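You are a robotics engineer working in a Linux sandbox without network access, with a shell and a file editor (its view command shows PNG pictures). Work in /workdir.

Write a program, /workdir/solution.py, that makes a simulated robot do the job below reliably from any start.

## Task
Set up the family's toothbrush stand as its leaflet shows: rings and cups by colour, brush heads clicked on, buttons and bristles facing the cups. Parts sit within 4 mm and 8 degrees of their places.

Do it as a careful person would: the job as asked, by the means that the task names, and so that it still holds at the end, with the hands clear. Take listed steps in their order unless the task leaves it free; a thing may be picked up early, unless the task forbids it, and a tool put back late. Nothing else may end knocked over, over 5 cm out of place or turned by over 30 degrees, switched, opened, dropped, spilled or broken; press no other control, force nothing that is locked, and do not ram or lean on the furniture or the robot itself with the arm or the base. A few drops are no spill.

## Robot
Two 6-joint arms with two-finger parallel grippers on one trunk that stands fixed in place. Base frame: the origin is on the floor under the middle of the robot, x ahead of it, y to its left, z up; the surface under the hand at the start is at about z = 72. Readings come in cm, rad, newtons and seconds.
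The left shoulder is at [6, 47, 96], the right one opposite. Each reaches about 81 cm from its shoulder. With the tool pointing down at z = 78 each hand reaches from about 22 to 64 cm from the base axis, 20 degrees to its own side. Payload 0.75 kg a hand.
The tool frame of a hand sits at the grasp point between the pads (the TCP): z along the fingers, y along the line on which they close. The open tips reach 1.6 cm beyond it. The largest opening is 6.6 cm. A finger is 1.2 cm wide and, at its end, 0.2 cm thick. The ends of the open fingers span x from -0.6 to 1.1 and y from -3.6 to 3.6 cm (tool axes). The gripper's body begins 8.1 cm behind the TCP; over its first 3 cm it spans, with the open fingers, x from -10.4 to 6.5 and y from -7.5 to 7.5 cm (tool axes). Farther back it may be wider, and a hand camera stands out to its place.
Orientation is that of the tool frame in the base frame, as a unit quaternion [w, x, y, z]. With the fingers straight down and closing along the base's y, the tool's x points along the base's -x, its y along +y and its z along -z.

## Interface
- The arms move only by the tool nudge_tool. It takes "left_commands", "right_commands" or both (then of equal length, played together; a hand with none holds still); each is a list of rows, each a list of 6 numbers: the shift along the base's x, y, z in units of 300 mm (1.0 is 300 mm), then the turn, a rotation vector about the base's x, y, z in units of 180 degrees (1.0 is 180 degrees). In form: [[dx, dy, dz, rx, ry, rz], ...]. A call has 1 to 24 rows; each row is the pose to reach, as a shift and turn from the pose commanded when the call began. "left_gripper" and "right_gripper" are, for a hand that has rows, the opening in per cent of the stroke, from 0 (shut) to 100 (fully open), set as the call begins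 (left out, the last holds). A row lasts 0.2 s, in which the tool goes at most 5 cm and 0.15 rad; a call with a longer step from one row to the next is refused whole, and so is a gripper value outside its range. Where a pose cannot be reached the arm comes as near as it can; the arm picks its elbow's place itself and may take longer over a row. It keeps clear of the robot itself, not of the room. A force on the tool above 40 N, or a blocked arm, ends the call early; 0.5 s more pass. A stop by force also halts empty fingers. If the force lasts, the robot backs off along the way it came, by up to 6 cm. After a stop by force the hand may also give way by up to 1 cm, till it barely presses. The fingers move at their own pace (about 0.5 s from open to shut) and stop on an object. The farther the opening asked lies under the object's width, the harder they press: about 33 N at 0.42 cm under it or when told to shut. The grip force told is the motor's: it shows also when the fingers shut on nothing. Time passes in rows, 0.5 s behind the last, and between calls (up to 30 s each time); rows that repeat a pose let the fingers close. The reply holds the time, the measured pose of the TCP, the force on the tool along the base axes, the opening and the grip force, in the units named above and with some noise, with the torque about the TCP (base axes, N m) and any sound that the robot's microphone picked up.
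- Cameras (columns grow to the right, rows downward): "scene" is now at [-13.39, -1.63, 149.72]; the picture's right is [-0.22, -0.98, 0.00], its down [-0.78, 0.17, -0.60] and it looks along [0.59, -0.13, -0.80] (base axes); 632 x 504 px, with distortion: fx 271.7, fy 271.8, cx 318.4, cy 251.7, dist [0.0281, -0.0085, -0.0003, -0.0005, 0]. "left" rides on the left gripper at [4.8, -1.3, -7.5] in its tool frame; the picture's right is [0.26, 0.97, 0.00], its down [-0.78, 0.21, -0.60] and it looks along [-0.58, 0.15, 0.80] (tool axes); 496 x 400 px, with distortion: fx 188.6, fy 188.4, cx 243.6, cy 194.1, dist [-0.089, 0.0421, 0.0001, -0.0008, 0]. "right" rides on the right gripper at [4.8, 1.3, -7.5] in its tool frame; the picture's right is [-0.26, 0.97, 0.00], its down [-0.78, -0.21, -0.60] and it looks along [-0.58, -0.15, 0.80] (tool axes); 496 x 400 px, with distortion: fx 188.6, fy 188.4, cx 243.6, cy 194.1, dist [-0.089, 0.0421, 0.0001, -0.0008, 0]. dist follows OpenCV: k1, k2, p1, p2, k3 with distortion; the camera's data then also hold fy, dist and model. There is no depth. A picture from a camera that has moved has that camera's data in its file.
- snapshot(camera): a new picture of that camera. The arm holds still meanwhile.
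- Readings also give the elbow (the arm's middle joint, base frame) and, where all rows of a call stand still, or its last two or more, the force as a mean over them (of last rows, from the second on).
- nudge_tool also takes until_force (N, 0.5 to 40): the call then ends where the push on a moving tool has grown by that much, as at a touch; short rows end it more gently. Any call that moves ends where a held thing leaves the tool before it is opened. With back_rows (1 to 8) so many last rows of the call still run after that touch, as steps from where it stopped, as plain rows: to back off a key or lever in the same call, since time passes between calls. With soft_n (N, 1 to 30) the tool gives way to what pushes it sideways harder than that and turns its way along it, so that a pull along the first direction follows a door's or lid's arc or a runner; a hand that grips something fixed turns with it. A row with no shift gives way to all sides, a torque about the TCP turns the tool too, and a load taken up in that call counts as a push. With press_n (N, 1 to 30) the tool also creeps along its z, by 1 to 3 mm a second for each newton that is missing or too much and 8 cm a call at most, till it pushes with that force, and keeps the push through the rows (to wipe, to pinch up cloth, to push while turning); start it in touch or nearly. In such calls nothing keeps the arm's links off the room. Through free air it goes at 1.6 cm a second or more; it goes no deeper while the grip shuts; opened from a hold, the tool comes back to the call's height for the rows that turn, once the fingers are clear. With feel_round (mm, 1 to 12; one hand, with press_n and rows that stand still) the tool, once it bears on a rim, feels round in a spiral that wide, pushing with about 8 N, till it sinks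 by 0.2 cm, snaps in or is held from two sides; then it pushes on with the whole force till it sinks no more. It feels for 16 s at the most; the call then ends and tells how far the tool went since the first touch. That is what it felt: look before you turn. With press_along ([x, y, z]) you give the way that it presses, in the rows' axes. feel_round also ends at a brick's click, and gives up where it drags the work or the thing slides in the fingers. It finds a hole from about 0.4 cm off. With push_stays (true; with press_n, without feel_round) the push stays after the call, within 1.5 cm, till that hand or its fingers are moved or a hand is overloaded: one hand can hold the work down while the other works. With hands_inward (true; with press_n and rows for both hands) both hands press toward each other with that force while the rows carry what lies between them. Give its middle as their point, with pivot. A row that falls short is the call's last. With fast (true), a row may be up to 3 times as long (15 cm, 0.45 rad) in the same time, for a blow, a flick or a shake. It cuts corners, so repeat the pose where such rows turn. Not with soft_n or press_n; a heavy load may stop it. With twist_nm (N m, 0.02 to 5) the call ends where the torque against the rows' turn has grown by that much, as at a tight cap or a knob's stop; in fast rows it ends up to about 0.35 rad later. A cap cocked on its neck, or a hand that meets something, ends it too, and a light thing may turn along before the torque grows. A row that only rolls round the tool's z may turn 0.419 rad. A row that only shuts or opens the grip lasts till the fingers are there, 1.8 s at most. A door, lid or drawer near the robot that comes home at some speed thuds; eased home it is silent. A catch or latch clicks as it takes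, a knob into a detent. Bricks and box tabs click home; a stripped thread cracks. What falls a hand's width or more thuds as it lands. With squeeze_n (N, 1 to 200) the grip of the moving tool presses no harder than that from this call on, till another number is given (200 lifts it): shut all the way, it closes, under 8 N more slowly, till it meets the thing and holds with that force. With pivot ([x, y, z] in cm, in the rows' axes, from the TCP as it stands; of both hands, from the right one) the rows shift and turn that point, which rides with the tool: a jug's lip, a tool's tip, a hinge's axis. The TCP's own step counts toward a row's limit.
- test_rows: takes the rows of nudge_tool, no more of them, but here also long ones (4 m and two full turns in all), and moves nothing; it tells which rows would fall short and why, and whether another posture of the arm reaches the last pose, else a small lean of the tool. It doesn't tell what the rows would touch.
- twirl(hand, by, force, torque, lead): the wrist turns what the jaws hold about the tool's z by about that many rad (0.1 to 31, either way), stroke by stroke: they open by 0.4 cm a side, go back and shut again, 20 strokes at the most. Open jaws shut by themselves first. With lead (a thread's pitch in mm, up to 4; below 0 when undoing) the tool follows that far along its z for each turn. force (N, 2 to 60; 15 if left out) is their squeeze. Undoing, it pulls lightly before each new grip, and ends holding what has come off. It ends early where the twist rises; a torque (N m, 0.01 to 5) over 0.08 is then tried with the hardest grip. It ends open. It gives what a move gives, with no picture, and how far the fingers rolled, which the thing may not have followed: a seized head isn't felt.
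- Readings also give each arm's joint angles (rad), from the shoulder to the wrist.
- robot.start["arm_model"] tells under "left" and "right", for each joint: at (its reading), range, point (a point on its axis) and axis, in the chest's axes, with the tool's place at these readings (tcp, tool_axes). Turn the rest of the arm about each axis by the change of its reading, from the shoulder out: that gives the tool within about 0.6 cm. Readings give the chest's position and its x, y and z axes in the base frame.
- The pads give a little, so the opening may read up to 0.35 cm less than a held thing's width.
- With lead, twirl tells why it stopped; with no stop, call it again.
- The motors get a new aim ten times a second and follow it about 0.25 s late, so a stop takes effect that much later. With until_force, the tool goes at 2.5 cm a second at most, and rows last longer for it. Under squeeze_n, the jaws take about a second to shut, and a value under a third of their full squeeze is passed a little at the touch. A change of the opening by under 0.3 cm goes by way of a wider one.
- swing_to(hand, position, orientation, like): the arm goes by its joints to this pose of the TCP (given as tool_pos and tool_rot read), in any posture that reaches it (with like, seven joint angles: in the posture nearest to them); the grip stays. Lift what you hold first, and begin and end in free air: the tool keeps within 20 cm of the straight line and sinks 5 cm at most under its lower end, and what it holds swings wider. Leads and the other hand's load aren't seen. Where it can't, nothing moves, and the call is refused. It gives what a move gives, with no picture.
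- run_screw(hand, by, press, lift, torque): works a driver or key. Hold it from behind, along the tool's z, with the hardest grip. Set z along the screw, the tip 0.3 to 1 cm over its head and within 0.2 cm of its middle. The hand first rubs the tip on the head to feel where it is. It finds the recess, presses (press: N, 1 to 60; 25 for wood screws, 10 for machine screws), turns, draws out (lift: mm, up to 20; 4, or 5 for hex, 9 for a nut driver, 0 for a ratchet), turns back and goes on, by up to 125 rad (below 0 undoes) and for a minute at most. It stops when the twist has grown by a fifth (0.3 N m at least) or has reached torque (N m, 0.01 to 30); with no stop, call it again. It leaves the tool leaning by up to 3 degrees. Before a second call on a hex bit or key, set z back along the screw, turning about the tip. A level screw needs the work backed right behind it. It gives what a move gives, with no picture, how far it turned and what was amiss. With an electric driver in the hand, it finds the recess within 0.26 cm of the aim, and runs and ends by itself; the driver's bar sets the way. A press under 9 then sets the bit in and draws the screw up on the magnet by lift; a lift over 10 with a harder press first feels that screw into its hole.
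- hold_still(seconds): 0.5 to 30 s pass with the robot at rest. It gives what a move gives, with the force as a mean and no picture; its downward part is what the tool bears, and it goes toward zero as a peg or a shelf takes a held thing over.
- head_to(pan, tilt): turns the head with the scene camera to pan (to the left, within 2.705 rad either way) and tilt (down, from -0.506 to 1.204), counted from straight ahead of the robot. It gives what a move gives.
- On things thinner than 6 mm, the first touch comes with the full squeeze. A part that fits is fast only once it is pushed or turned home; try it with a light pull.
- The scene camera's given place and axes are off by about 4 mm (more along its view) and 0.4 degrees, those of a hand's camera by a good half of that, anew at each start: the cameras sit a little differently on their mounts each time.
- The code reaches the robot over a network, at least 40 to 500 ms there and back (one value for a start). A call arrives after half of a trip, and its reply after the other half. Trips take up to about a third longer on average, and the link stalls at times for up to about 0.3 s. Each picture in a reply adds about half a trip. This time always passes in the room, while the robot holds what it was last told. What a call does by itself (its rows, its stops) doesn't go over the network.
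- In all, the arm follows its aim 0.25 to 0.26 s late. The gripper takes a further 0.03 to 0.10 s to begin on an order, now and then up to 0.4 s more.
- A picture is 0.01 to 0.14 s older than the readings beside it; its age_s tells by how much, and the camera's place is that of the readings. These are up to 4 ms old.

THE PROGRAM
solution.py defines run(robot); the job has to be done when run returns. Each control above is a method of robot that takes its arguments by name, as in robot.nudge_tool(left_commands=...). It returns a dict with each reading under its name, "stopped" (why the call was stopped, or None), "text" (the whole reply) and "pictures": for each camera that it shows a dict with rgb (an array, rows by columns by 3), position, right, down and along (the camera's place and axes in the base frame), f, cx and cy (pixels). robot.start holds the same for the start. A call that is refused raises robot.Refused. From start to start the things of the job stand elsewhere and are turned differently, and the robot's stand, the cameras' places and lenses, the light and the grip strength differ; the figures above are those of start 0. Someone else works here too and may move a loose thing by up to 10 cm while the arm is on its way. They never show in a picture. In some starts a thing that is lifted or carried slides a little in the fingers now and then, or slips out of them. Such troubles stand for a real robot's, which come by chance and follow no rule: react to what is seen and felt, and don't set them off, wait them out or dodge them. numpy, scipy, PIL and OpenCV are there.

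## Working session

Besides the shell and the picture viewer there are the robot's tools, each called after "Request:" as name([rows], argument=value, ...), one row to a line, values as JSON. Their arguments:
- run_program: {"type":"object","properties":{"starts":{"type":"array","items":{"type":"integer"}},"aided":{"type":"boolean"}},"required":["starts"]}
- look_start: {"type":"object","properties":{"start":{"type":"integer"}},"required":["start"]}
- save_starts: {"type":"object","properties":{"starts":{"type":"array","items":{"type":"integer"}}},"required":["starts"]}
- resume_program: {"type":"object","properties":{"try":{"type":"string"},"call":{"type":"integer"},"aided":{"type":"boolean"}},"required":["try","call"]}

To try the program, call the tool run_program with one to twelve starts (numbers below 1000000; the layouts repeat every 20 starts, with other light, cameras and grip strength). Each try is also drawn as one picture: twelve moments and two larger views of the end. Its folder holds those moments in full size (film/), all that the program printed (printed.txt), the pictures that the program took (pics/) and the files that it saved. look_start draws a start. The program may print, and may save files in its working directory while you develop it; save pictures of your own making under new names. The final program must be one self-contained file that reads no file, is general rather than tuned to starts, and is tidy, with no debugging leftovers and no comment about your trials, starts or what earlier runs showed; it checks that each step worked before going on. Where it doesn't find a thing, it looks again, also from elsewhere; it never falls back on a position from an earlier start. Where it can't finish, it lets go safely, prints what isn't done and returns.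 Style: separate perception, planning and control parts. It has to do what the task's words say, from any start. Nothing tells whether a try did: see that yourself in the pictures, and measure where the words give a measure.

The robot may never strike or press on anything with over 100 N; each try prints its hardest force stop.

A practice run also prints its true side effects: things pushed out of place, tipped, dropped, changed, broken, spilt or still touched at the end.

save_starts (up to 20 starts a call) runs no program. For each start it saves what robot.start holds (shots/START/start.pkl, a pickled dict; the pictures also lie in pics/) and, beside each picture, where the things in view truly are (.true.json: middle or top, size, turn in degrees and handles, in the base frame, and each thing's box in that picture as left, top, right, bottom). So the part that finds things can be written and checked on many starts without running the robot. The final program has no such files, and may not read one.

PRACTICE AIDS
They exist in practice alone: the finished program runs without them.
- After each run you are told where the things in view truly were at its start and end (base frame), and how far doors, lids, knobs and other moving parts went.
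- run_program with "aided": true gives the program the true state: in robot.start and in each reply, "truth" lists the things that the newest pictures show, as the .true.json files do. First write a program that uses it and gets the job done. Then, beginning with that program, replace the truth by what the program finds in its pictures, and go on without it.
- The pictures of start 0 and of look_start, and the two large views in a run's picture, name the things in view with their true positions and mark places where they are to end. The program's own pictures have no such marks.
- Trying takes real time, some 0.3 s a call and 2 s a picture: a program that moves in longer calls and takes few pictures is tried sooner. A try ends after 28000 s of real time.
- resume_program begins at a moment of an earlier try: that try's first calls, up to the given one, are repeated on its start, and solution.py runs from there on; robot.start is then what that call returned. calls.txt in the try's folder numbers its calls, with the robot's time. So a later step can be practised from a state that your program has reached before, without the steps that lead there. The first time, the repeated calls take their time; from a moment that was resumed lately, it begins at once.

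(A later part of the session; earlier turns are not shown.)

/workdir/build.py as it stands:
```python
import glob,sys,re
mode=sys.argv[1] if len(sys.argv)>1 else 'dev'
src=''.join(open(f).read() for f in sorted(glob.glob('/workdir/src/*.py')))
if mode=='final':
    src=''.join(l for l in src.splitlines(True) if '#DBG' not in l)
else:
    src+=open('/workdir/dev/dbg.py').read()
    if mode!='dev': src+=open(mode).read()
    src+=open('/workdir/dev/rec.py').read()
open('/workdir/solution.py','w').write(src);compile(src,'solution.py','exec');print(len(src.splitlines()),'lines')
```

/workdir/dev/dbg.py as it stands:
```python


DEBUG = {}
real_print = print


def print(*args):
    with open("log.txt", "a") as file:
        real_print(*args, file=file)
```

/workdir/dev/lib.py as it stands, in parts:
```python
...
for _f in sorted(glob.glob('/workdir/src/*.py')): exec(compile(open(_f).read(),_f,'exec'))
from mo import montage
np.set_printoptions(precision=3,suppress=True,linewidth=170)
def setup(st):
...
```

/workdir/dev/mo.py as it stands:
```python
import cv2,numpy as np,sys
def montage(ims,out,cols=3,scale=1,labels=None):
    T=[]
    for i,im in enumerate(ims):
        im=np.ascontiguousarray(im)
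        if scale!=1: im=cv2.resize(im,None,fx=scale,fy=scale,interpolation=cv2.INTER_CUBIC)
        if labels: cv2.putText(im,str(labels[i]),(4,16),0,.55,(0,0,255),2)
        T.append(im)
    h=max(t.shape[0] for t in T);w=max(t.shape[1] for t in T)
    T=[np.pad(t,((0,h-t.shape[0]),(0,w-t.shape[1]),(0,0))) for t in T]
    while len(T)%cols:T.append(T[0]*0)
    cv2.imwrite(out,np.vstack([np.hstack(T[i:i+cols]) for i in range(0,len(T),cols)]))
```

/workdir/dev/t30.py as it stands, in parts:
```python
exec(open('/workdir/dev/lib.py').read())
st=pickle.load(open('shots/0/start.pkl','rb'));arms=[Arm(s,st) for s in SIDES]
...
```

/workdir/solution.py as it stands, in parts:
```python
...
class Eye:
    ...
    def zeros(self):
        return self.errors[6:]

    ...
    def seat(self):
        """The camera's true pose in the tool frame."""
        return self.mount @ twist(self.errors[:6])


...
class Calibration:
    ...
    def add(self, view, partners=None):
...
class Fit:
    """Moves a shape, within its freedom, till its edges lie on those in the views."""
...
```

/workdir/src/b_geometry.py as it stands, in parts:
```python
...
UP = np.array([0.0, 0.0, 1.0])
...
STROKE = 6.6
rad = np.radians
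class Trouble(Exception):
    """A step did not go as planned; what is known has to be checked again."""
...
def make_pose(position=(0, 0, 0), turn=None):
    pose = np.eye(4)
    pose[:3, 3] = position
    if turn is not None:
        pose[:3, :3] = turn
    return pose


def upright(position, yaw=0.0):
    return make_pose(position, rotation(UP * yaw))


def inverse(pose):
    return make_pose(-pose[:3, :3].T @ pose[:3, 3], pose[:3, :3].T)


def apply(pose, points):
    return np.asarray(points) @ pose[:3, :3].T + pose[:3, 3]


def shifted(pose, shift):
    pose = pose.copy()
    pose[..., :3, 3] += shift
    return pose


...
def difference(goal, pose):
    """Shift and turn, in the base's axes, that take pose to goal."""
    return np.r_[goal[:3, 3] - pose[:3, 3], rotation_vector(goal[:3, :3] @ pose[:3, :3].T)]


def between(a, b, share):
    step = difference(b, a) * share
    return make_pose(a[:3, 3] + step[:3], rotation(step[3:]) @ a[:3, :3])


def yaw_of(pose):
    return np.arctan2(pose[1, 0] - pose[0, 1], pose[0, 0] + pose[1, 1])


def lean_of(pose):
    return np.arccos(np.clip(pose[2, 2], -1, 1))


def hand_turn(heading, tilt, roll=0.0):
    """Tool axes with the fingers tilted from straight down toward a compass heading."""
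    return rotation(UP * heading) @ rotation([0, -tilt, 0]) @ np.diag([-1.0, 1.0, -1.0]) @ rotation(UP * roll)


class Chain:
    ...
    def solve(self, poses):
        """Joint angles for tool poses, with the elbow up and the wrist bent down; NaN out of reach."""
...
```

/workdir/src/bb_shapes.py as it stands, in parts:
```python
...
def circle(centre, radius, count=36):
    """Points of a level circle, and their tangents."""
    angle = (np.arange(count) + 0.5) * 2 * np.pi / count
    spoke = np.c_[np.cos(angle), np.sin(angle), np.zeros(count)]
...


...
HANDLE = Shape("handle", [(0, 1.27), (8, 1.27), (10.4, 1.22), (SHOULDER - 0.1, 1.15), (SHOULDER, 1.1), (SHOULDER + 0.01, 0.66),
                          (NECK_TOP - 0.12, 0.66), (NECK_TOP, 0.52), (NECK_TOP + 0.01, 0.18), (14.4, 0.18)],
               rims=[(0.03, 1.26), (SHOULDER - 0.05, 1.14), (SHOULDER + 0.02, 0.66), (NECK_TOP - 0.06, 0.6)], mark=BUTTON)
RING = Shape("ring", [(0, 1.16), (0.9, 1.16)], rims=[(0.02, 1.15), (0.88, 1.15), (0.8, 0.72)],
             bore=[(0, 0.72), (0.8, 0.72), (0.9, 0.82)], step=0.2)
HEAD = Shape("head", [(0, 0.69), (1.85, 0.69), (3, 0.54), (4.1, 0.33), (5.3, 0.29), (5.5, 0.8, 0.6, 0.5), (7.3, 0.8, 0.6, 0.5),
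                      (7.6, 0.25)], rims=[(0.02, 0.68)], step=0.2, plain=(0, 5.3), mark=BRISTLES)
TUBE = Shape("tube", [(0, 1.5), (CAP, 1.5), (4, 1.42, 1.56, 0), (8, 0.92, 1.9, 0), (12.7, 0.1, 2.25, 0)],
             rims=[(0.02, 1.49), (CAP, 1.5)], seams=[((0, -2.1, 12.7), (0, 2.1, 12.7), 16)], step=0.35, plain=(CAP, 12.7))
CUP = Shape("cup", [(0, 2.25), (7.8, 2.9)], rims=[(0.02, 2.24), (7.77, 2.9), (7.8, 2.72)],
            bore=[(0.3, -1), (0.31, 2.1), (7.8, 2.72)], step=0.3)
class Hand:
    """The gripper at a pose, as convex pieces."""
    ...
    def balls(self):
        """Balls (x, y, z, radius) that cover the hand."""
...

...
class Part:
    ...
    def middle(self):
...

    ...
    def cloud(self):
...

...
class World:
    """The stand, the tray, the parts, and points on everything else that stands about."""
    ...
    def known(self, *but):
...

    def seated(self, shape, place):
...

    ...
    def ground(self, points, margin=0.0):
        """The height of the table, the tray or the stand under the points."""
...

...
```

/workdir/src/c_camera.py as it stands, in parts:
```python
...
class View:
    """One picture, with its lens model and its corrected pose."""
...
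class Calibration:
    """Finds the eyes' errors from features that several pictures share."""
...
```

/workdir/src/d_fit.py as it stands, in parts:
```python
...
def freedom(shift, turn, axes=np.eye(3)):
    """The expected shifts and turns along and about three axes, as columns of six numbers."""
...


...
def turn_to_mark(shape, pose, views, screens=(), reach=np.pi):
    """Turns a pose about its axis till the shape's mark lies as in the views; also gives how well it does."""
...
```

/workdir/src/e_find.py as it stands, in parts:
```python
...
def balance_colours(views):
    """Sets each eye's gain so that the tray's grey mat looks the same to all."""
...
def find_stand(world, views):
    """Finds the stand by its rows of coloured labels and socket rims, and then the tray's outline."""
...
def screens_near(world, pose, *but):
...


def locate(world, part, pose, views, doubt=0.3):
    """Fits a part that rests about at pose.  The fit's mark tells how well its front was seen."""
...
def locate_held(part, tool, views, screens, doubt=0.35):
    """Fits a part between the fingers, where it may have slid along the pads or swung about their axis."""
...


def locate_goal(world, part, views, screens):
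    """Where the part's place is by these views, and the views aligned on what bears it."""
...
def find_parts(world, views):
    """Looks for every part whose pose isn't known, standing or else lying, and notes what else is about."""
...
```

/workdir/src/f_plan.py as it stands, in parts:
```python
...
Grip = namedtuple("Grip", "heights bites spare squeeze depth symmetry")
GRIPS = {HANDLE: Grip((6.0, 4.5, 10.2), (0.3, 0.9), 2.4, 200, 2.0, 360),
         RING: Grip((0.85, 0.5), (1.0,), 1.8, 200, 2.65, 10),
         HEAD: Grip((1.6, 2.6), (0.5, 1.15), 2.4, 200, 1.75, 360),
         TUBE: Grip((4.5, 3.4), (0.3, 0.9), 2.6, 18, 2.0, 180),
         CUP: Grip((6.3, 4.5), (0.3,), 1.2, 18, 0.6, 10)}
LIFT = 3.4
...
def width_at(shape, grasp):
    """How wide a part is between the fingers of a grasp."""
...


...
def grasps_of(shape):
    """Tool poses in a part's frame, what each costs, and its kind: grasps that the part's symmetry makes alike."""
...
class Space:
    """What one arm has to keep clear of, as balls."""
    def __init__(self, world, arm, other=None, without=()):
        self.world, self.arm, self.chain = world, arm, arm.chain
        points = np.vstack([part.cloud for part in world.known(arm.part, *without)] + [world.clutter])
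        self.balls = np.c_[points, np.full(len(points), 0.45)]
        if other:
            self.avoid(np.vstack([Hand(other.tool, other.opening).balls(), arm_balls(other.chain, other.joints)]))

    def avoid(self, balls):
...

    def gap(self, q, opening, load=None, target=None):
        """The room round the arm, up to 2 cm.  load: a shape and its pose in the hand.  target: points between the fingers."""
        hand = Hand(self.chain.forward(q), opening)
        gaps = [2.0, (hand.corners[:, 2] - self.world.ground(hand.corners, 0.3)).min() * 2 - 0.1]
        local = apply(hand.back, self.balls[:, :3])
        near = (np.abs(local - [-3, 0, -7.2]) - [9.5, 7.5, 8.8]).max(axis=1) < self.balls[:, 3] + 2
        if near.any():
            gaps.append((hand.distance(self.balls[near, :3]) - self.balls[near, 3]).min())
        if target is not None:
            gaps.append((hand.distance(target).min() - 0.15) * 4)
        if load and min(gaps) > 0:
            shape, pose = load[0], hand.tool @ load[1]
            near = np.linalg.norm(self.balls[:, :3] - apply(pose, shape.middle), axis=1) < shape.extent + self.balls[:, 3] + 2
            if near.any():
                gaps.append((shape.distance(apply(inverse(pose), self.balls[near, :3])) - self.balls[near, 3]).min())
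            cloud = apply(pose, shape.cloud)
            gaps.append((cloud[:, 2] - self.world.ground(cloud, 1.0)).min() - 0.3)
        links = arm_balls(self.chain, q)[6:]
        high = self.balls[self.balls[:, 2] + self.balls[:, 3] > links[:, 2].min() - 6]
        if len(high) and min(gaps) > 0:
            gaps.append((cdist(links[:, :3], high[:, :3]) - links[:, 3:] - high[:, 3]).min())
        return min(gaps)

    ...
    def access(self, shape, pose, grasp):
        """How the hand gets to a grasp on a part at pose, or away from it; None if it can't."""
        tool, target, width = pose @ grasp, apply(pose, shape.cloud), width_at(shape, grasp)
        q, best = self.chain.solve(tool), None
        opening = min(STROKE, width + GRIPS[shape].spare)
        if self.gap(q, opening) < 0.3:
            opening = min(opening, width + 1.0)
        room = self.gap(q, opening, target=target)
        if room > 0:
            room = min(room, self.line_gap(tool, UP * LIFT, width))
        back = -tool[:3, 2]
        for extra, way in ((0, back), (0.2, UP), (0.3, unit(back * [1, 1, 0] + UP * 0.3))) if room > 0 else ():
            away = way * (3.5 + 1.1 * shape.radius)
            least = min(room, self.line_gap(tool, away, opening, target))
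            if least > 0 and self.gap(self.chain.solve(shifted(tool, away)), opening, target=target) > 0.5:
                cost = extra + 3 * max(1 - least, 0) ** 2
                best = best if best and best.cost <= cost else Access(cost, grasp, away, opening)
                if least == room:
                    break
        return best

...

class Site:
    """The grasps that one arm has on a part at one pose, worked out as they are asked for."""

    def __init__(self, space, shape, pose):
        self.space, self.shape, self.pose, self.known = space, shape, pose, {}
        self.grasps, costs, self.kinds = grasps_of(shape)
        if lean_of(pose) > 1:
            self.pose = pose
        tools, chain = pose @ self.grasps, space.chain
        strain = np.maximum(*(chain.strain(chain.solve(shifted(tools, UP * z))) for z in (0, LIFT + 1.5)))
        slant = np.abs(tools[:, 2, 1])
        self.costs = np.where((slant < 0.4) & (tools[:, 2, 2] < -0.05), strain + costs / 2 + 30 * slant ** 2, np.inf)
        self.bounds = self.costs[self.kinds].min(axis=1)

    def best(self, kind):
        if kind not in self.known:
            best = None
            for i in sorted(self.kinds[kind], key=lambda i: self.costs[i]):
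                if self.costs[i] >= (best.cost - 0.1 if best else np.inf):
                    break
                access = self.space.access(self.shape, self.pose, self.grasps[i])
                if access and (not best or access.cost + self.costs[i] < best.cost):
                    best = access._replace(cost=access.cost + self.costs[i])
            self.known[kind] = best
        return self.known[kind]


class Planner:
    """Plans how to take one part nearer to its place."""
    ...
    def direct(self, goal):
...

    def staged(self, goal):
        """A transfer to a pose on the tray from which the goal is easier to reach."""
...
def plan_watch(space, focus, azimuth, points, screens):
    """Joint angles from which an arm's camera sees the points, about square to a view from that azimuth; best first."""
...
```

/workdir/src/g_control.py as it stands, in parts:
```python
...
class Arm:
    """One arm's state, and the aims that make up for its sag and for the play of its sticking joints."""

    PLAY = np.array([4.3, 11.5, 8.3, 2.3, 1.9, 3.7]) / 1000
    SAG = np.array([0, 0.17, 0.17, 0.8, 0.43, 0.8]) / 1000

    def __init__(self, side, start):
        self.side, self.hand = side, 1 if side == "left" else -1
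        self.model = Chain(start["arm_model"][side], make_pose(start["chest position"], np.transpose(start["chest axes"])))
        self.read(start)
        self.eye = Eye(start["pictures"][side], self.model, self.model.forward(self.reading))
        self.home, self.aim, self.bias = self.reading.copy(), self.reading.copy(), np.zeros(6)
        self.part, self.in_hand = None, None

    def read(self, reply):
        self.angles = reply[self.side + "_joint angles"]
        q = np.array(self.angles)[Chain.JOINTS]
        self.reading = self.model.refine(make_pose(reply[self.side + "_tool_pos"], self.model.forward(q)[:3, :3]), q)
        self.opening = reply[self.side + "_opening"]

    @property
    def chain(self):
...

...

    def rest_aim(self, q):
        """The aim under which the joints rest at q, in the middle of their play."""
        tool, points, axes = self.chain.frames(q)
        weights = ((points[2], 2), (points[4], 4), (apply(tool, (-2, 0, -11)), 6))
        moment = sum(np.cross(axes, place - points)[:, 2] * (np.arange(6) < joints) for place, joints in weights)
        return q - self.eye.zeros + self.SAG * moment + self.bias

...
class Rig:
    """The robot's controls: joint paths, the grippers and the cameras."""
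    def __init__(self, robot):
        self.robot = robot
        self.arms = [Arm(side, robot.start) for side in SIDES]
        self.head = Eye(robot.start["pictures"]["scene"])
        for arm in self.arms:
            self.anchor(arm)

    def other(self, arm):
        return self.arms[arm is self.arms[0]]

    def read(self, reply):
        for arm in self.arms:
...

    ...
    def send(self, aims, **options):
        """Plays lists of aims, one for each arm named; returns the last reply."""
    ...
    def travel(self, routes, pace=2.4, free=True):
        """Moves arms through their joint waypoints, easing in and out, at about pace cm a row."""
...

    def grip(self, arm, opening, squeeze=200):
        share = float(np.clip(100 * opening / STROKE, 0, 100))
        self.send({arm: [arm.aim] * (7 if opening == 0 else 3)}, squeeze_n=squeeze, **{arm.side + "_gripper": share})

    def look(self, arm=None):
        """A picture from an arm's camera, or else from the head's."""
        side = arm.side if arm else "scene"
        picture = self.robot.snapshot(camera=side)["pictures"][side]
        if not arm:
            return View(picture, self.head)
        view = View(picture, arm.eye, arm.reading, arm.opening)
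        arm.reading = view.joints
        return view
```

```bash
cd /workdir && export OMP_NUM_THREADS=1 OPENBLAS_NUM_THREADS=1 && python3 - <<'E'
p='/workdir/src/f_plan.py';s=open(p).read()
s=s.replace("RING: Grip((0.85, 0.5), (1.0,), 1.8,","RING: Grip((0.9, 0.5), (1.1,), 1.8,")
s=s.replace("(hand.corners[:, 2] - self.world.ground(hand.corners, 0.3)).min() * 2 - 0.1]","self.headroom(hand)]")
s=s.replace('''    def gap(self, q, opening, load=None, target=None):''','''    def headroom(self, hand):
        """The room under the hand; the fingertips may come much nearer to the ground than the rest."""
        above = hand.corners[:, 2] - self.world.ground(hand.corners, 0.3)
        return np.where(apply(hand.back, hand.corners)[:, 2] > 0, 6 * above - 0.3, above - 0.3).min()

    def gap(self, q, opening, load=None, target=None):''')
s=s.replace("if self.gap(q, opening) < 0.3:","if self.gap(q, width + 1.0) > self.gap(q, opening) + 0.15 < 0.9:")
s=s.replace('''        points = np.vstack([part.cloud for part in world.known(arm.part, *without)] + [world.clutter])
        self.balls = np.c_[points, np.full(len(points), 0.45)]
''','''        clouds = [np.c_[part.cloud, np.where(part.seated & (part.shape.cloud[:, 2] > 11) & (part.shape is HANDLE), -0.3, 0.45)]
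                  for part in world.known(arm.part, *without)]
        self.balls = np.vstack(clouds + [np.c_[world.clutter, np.full(len(world.clutter), 0.45)]])
''').replace("np.where(part.seated & (part.shape.cloud[:, 2] > 11) & (part.shape is HANDLE), -0.3, 0.45)","np.full(len(part.cloud), 0.45)")
s=s.replace('''        clouds = [np.c_[part.cloud, np.full(len(part.cloud), 0.45)]
                  for part in world.known(arm.part, *without)]
        self.balls = np.vstack(clouds + [np.c_[world.clutter, np.full(len(world.clutter), 0.45)]])
''','''        points = np.vstack([part.cloud for part in world.known(arm.part, *without)] + [world.clutter])
        self.balls = np.c_[points, np.full(len(points), 0.45)]
''')
s=s.replace('''class Site:
    """The grasps that one arm has on a part at one pose, worked out as they are asked for."""

    def __init__(self, space, shape, pose):
        self.space, self.shape, self.pose, self.known = space, shape, pose, {}
        self.grasps, costs, self.kinds = grasps_of(shape)
        if lean_of(pose) > 1:
            self.pose = pose
''','''class Site:
    """The grasps that one arm has on a part at one pose, worked out as they are asked for."""

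    def __init__(self, space, shape, pose):
        self.space, self.shape, self.pose, self.known = space.apart_from(pose, shape), shape, pose, {}
        self.grasps, costs, self.kinds = grasps_of(shape)
''')
s=s.replace('''    def headroom(self, hand):''','''    def apart_from(self, pose, shape):
        """The same space without the top of the handle that a ring or a head at this pose sits on."""
        space = copy.copy(self)
        if shape in (RING, HEAD):
            space.balls = self.balls[np.linalg.norm((self.balls[:, :3] - pose[:3, 3]) / [1.6, 1.6, 3.2], axis=1) > 1]
        return space

    def headroom(self, hand):''')
open(p,'w').write(s)

p='/workdir/src/g_control.py';s=open(p).read()
s=s.replace('''        self.home, self.aim, self.bias = self.reading.copy(), self.reading.copy(), np.zeros(6)
''','''        self.aim, self.bias = self.reading.copy(), np.zeros(6)
''')
s=s.replace('''        self.opening = reply[self.side + "_opening"]
''','''        self.opening, self.force = reply[self.side + "_opening"], np.array(reply[self.side + "_contact_force"])
''')
s=s.replace('''    def rest_aim(self, q):''','''    def stance(self, x, y, z, heading, tilt, roll):
        """The joint angles for a pose that is given for the left arm, in degrees, and mirrored for the right one."""
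        return self.chain.solve(make_pose((x, y * self.hand, z), hand_turn(*rad([heading * self.hand, tilt, roll * self.hand]))))

    def rest_aim(self, q):''')
s=s.replace('''    SAG = np.array([0, 0.17, 0.17, 0.8, 0.43, 0.8]) / 1000
''','''    SAG = np.array([0, 0.17, 0.17, 0.8, 0.43, 0.8]) / 1000
    STIFFNESS = np.array([43, 265, 227, 10.4, 37, 10.4]) * 100
''')
s=s.replace('''        for arm in self.arms:
            arm.read(reply)
        return reply
''','''        for arm in self.arms:
            arm.read(reply)
            if arm.part:
                arm.part.pose = arm.tool @ arm.in_hand
        DEBUG["t"] = reply["t"]  #DBG
        return reply
''')
a=s.index('    def grip(self')
s=s[:a]+'''    def straight(self, arm, goal, pace=1.0, free=True):
        """Moves the tool along a straight line to a pose."""
        start = arm.tool
        count = int(np.linalg.norm(difference(goal, start)[:3]) / 2) + 1
        route = arm.chain.solve(np.array([between(start, goal, (i + 1) / count) for i in range(count)]))
        if not np.isfinite(route).all() or np.abs(route[-1] - arm.joints).max() > 1.2:
            raise Trouble("a straight move is out of reach")
        self.travel({arm: route}, pace, free)

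    def settle(self, arm, goal, point):
        """Brings a point that rides with the tool over its place at the goal, by the wrist, whose joints hardly stick."""
        for _ in range(4):
            now = apply(arm.tool, point)
            miss = apply(goal, point) - now
            if np.linalg.norm(miss[:2]) < 0.05:
                break
            weights = np.array([1, 1, 0.05, 1.5, 1.5, 1.0])
            jacobian = arm.chain.jacobian(arm.joints, now)[:, 3:] * weights[:, None]
            turn = np.linalg.lstsq(jacobian, np.r_[miss, difference(goal, arm.tool)[3:]] * weights, rcond=None)[0]
            self.travel({arm: [arm.joints + np.r_[0, 0, 0, np.clip(0.8 * turn, -0.03, 0.03)]]}, free=False)
        print("   settled", (miss * 10).round(1), _)  #DBG

    def press(self, arm, point, force):
        """Pushes straight down at a point that rides with the tool, up to a force, and eases off again."""
        start = arm.joints
        jacobian = arm.chain.jacobian(start, apply(arm.tool, point))
        give = jacobian[2] * -1 / arm.STIFFNESS
        rest = arm.rest_aim(start) + np.sign(give) * arm.PLAY * np.minimum(1, np.abs(give) * force / arm.PLAY)
        before = apply(arm.tool, point)
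        for share in (0.25, 0.5, 0.75, 1):
            self.send({arm: list(np.linspace(arm.aim, rest + give * force * share, 4)[1:]) + [rest + give * force * share]})
            print("   press", share * force, ((apply(arm.tool, point) - before) * 10).round(1), arm.force, ((arm.joints - start) * 1000).round(1), DEBUG["recorder"].log[-1][2]["text"][-90:].replace("\\n", " "))  #DBG
        self.send({arm: list(np.linspace(arm.aim, arm.rest_aim(arm.joints), 6)[1:])})

'''+s[a:]
s=s.replace('''        view = View(picture, arm.eye, arm.reading, arm.opening)
        arm.reading = view.joints
        return view
''','''        view = View(picture, arm.eye, arm.reading, arm.opening)
        arm.reading = view.joints
        return view
''')
open(p,'w').write(s)
E
cat > src/h_task.py <<'E'


# ======================================================================================
# The job
# ======================================================================================

SURVEY = [(58, 15, 98, -90, 40, 180), (63, 24, 100, -55, 45, 180), (47, 19, 98, -60, 45, 180), (41, 24, 100, -40, -15, 45),
          (49, 39, 98, -100, 30, 0), (48, 41, 98, 70, 10, 180), (43, 13, 97, -10, 40, 180), (38, 39, 98, -95, -10, 0),
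          (26, 25, 98, 15, 20, 90)]
PARKED = (30, 42, 100, -35, 10, 0)
STEPS = [(shape, place) for shape in (HANDLE, RING, HEAD, TUBE, CUP) for place in ((0,) if shape is TUBE else (1, 2, 0, 3))]


def misfit(shape, pose, goal):
    """How far a part is from a goal: aside, above, leaning, and turned as far as its symmetry lets that show."""
    offset, period = pose[:3, 3] - goal[:3, 3], rad(GRIPS[shape].symmetry)
    turned = (yaw_of(pose) - yaw_of(goal) + period / 2) % period - period / 2 if period > 1 else 0.0
    return np.linalg.norm(offset[:2]), offset[2], np.arccos(np.clip(pose[:3, 2] @ goal[:3, 2], -1, 1)), turned


class Job:
    def __init__(self, robot):
        self.rig, self.world = Rig(robot), World()
        self.arms = self.rig.arms

    # ---- looking

    def look(self, arm=None):
        view = self.rig.look(arm)
        view.screens = [Hand(other.tool, other.opening) for other in self.arms if other is not arm]
        if arm and arm.part:
            arm.part.pose = arm.tool @ arm.in_hand
        return view

    def survey(self):
        views = [self.look(arm) for arm in self.arms]
        for stance in SURVEY:
            self.rig.travel({arm: [arm.stance(*stance)] for arm in self.arms})
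            views += [self.look(arm) for arm in self.arms]
        self.rig.travel({arm: [arm.stance(*PARKED)] for arm in self.arms})
        return views + [self.look(arm) for arm in self.arms] + [self.look()]

    def get_bearings(self):
        views = self.survey()
        calibration = Calibration([arm.eye for arm in self.arms] + [self.rig.head])
        for view in views:
            calibration.add(view)
        calibration.solve()
        for view in views:
            view.screens = []
        balance_colours(views)
        find_stand(self.world, views)
        find_parts(self.world, views)
        dump(self, "survey")  #DBG

    # ---- moving

    def go(self, arm, goal):
        """Takes an arm to joint angles round all that is in the way."""
        space = Space(self.world, arm, self.rig.other(arm))
        route = space.route(goal, arm.opening, arm.part and (arm.part.shape, arm.in_hand))
        if route is None:
            raise Trouble(f"no way was found for the {arm.side} arm")
        for corner in route:
            self.rig.travel({arm: [corner]}, pace=1.8 if arm.part else 2.4)

    def park(self, arm):
        if np.abs(arm.joints - arm.stance(*PARKED)).max() > 0.05:
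            self.go(arm, arm.stance(*PARKED))

    def watch(self, arm, part, goal):
        """Brings the other arm's camera to where it sees, from the side, how the held part meets its place."""
        other = self.rig.other(arm)
        focus = goal[:3, 3] + UP * GRIPS[part.shape].depth
        space = Space(self.world, other, arm)
        space.avoid(np.c_[part.cloud, np.zeros(len(part.cloud))][::8])
        space.avoid(Hand(goal @ inverse(arm.in_hand), STROKE).balls())
        toward = apply(arm.tool, arm.eye.seat[:3, 3]) - focus
        points = np.vstack([circle(focus + UP * z, part.shape.radius, 8)[0] for z in (0.1, 1.2)])
        screens = [Hand(arm.tool, arm.opening)] + self.world.known(part, self.bearer(part))
        self.rig.grip(other, STROKE)
        for q in plan_watch(space, focus, np.arctan2(toward[1], toward[0]), points, screens)[:3]:
            route = space.route(q, STROKE)
            if route:
                for corner in route:
                    self.rig.travel({other: [corner]})
                return [arm, other]
        return [arm]

    def bearer(self, part):
        return self.world.seated(HANDLE, part.place) if part.shape in (RING, HEAD) else None

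    # ---- picking

    def pick(self, plan):
        arm, part, access, world = plan.arm, plan.part, plan.pick, self.world
        self.park(self.rig.other(arm))
        self.rig.grip(arm, access.opening)
        self.go(arm, arm.chain.solve(shifted(part.pose @ access.grasp, access.away)))
        fit = locate(world, part, part.pose, [self.look(arm)], 0.25)
        aside, _, lean, turned = misfit(part.shape, fit.pose, part.pose)
        print("   seen %.2f mark %.2f n %d" % (fit.support, fit.mark, fit.count), (fit.pose - part.pose)[:3, 3].round(2), "lean %.1f turn %.1f" % (np.degrees(lean), np.degrees(turned)))  #DBG
        if fit.support < 0.38:
            part.pose = None
            raise Trouble(f"the {part} isn't where it was")
        part.pose = fit.pose
        if aside > 0.8 or lean > 0.25 or abs(turned) > 0.3:
            raise Trouble(f"the {part} has shifted")
        tool, bite = part.pose @ access.grasp, (0.3, 0, 0.8)
        self.rig.straight(arm, shifted(tool, access.away * 0.25))
        self.rig.straight(arm, tool, 0.5)
        self.rig.settle(arm, tool, bite)
        self.rig.grip(arm, 0, GRIPS[part.shape].squeeze)
        width = width_at(part.shape, access.grasp)
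        print("   gripped", arm.opening, round(width, 2), (difference(tool, arm.tool)[:3] * 10).round(1))  #DBG
        if not -0.5 < arm.opening - width < 0.3:
            self.rig.grip(arm, access.opening)
            self.rig.straight(arm, shifted(tool, access.away))
            part.pose = None
            raise Trouble(f"the {part} wasn't gripped")
        arm.part, arm.in_hand, arm.width = part, inverse(access.grasp), arm.opening
        self.rig.straight(arm, shifted(tool, UP * LIFT), 0.6)
        self.check_hold(arm, [self.look(arm)])

    def check_hold(self, arm, views):
        """Makes sure that the part is still in the hand, and finds how it lies there."""
        part = arm.part
        if arm.opening < 0.3:
            arm.part = part.pose = None
            raise Trouble(f"the {part} slipped out of the fingers")
        fit = locate_held(part, arm.tool, views, screens_near(self.world, part.pose, part))
        change = difference(inverse(arm.tool) @ fit.pose, arm.in_hand)
        print("   held %.2f n %d spread %.2f" % (fit.support, fit.count, fit.spread), change[:3].round(2), np.degrees(change[3:]).round(1), arm.opening)  #DBG
        if fit.support > 0.35:
            part.pose, arm.in_hand = fit.pose, inverse(arm.tool) @ fit.pose
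        return fit.support > 0.35

    # ---- placing

    def tool_for(self, arm, goal, near):
        """The tool pose that has the held part at the goal, turned as near to the tool pose near as symmetry allows."""
        shape = arm.part.shape
        now = near @ arm.in_hand
        yaw = yaw_of(inverse(goal) @ now) - misfit(shape, now, goal)[3]
        return goal @ upright((0, 0, 0), yaw) @ inverse(arm.in_hand)

    def place(self, plan):
        arm, part, goal, rig = plan.arm, plan.part, plan.goal, self.rig
        grip = GRIPS[part.shape]
        hover = UP * (grip.depth + 0.6 if plan.final else 1.0)
        tool = self.tool_for(arm, goal, goal @ plan.place.grasp)
        self.go(arm, self.reach(arm, shifted(tool, hover + UP * 1.5)))
        rig.straight(arm, shifted(tool, hover), 0.5)
        watchers = self.watch(arm, part, goal) if plan.final else [arm]
        for _ in range(4):
            views = [self.look(watcher) for watcher in watchers]
            for view in views[1:]:
                view.doubt = 0.25
            if plan.final:
                goal, views = locate_goal(self.world, part, views, screens_near(self.world, goal))
            seen = self.check_hold(arm, views)
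            tool = self.tool_for(arm, goal, arm.tool)
            aside, above, lean, turned = misfit(part.shape, part.pose, goal)
            print("   hover aside %.2f above %.2f lean %.1f turn %.1f" % (aside, above, np.degrees(lean), np.degrees(turned)), DEBUG["t"], len(DEBUG["recorder"].log))  #DBG
            if seen and aside < 0.25 and lean < 0.035 and abs(turned) < 0.05:
                break
            rig.straight(arm, shifted(tool, hover), 0.5)
        foot = arm.in_hand[:3, 3]
        if plan.final:
            for height in (grip.depth + 0.25,) + ((1.15,) if part.shape is RING else ()):
                rig.straight(arm, shifted(tool, UP * height), 0.3)
                rig.settle(arm, tool, foot)
        rig.straight(arm, shifted(arm.tool, goal[:3, 3] - part.pose[:3, 3] - UP * 0.2), 0.3, free=False)
        print("   down", ((part.pose - goal)[:3, 3] * 10).round(1), arm.force, DEBUG["t"], len(DEBUG["recorder"].log))  #DBG
        if plan.final and part.shape is HEAD:
            rig.press(arm, foot, 20)
        self.release(arm, plan.place)
        if plan.final:
            self.check_seat(part, [self.look(watcher) for watcher in watchers])

    def reach(self, arm, tool):
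        q = arm.chain.solve(tool)
        if not np.isfinite(q).all():
            raise Trouble("the place is out of reach with this grasp")
        return q

    def release(self, arm, access):
        arm.part = None
        self.rig.grip(arm, access.opening)
        self.rig.straight(arm, shifted(arm.tool, access.away))

    def check_seat(self, part, views):
        for view in views:
            view.doubt = 0.2
        screens = screens_near(self.world, part.pose)
        goal, views = locate_goal(self.world, part, views, screens)
        screens.remove(part)
        columns = freedom(0.2, (0.02, 0.02, 0.1 * (part.shape is TUBE)) if part.shape is not RING else (0.1, 0.1, 0))
        fit = Fit(part.shape, part.pose, views, columns, screens=screens)
        pose, mark = turn_to_mark(part.shape, fit.pose, views, screens, 0.6) if part.shape.mark else (fit.pose, 1)
        aside, above, lean, turned = misfit(part.shape, pose, goal)
        print("   seat %.2f mark %.2f aside %.2f above %.2f lean %.1f turn %.1f" % (fit.support, mark, aside, above, np.degrees(lean), np.degrees(turned)), DEBUG["t"])  #DBG
        part.pose = shifted(pose, (self.world.goal(part.shape, part.place) - goal)[:3, 3])
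        part.seated = True

    # ---- the whole job

    def plan(self, shape, place):
        world = self.world
        goal = world.goal(shape, place)
        parts = sorted((p for p in world.known() if p.shape is shape and not p.seated and (p.colour == "pale" or p.place == place)),
                       key=lambda p: -p.middle[1])
        if not parts:
            raise Trouble(f"no {shape.kind} was found")
        rank = sum(not world.seated(shape, i) for i in range(place)) if len(parts) > 1 else 0
        part = parts[min(rank, len(parts) - 1)]
        part.place = place
        planner = Planner(world, self.arms, part)
        plan = planner.direct(goal)
        if not plan or plan.cost > 9:
            plan = min(filter(None, (plan, planner.staged(goal))), key=lambda p: p.cost, default=None)
        if not plan:
            raise Trouble(f"no grasp was found for the {part}")
        print(part, place, plan.arm.side, "final" if plan.final else "staged", "%.1f" % plan.cost, angles(part.pose @ plan.pick.grasp), angles(plan.goal @ plan.place.grasp), DEBUG["t"], len(DEBUG["recorder"].log))  #DBG
        return plan

    def do(self):
        self.get_bearings()
        for shape, place in STEPS:
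            while not self.world.seated(shape, place):
                plan = self.plan(shape, place)
                self.pick(plan)
                self.place(plan)
                dump(self, "step")  #DBG
        for arm in self.arms:
            self.park(arm)


def run(robot):
    Job(robot).do()
E
cat >> dev/dbg.py <<'E'


def angles(T):
    return 'h%.0f t%.0f%s' % (np.degrees(np.arctan2(-T[0, 1], T[1, 1])), np.degrees(np.arccos(-T[2, 2])), 'F' if T[2, 0] > .05 else '')


def dump(job, tag):
    import pickle
    w = job.world
    DEBUG.setdefault("dumps", []).append(dict(tag=tag, call=len(DEBUG["recorder"].log), stand=w.stand, tray=w.tray, tray_size=w.tray_size, clutter=w.clutter,
        parts=[(p.pose, p.place, p.seated) for p in w.parts], eyes=[(e.errors, e.gain) for e in [a.eye for a in job.arms] + [job.rig.head]], bias=[a.bias for a in job.arms]))
    pickle.dump(DEBUG["dumps"], open("dumps.pkl", "wb"))
E
cat > dev/rec.py <<'E'


class Recorder:
    def __init__(self, robot):
        self.robot, self.start, self.Refused, self.log = robot, robot.start, robot.Refused, [("start", {}, self.strip(robot.start))]

    def strip(self, reply):
        return {k: ({c: {**p, "rgb": cv2.imencode(".png", p["rgb"], [cv2.IMWRITE_PNG_COMPRESSION, 1])[1]} for c, p in v.items()} if k == "pictures" else v) for k, v in reply.items()}

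    def __getattr__(self, name):
        def call(**args):
            try:
                reply = getattr(self.robot, name)(**args)
            except self.Refused as error:
                self.log.append((name, args, str(error)))
                raise
            self.log.append((name, args, self.strip(reply)))
            return reply
        return call


real_run = run


def run(robot):
    import pickle, traceback
    recorder = Recorder(robot)
    DEBUG["recorder"] = recorder
    try:
        real_run(recorder)
    except Exception:
        print(traceback.format_exc())
    pickle.dump(recorder.log, open("log.pkl", "wb"))
E
python3 - <<'E'
p='/workdir/dev/lib.py';s=open(p).read()
s=s.replace("from mo import montage","from mo import montage\nDEBUG={}")
open(p,'w').write(s)
E
python3 dev/t30.py 0 && python3 build.py dev
```

```text
0 45s ha1 l 1.4 [h-75 t35>h-60 t35] | ha2 r 1.5 [h85 t35>h30 t35] | ha0 l 0.8 [h15 t35>h-10 t35] | ha3 r 1.2 [h-0 t25>h40 t25] | ri1 l 1.0 [h11 t35>h-40 t35] | ri2 r 1.1 [h-3 t35>h40 t35] | ri0 l 0.4 [h-21 t35>h-10 t35] | ri3 r 1.0 [h28 t25>h30 t25] | he1 l 0.6 [h-10 t35>h-30 t35] | he2 r 3.3 [h30 t42>h60 t42] | he0 l 1.0 [h-20 t35>h-70 t35] | he3 r 6.1 [h-40 t50>h-30 t50] | tu0 r* 10.0 [h96 t15>h-10 t15] | tu0 l 8.5 [h-30 t50>h-10 t50] | cu1 l 0.4 [h60 t35>h-10 t35] | cu2 l 2.0 [h84 t35>h-50 t35] | cu0 r* 1.4 [h-72 t35>h80 t35] | cu0 l 0.5 [h-0 t35>h-70 t35] | cu3 r 0.5 [h-51 t35>h70 t35]
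1813 lines
```

```bash
cd /workdir; wc -l src/*.py dev/dbg.py dev/rec.py dev/lib.py; cat build.py
```

```text
   15 src/a_head.py
  163 src/b_geometry.py
  292 src/bb_shapes.py
  227 src/c_camera.py
  160 src/d_fit.py
  202 src/e_find.py
  272 src/f_plan.py
  188 src/g_control.py
  240 src/h_task.py
   21 dev/dbg.py
   33 dev/rec.py
  137 dev/lib.py
 1950 total
import glob,sys,re
mode=sys.argv[1] if len(sys.argv)>1 else 'dev'
src=''.join(open(f).read() for f in sorted(glob.glob('/workdir/src/*.py')))
if mode=='final':
    src=''.join(l for l in src.splitlines(True) if '#DBG' not in l)
else:
    src+=open('/workdir/dev/dbg.py').read()
    if mode!='dev': src+=open(mode).read()
    src+=open('/workdir/dev/rec.py').read()
open('/workdir/solution.py','w').write(src);compile(src,'solution.py','exec');print(len(src.splitlines()),'lines')
```

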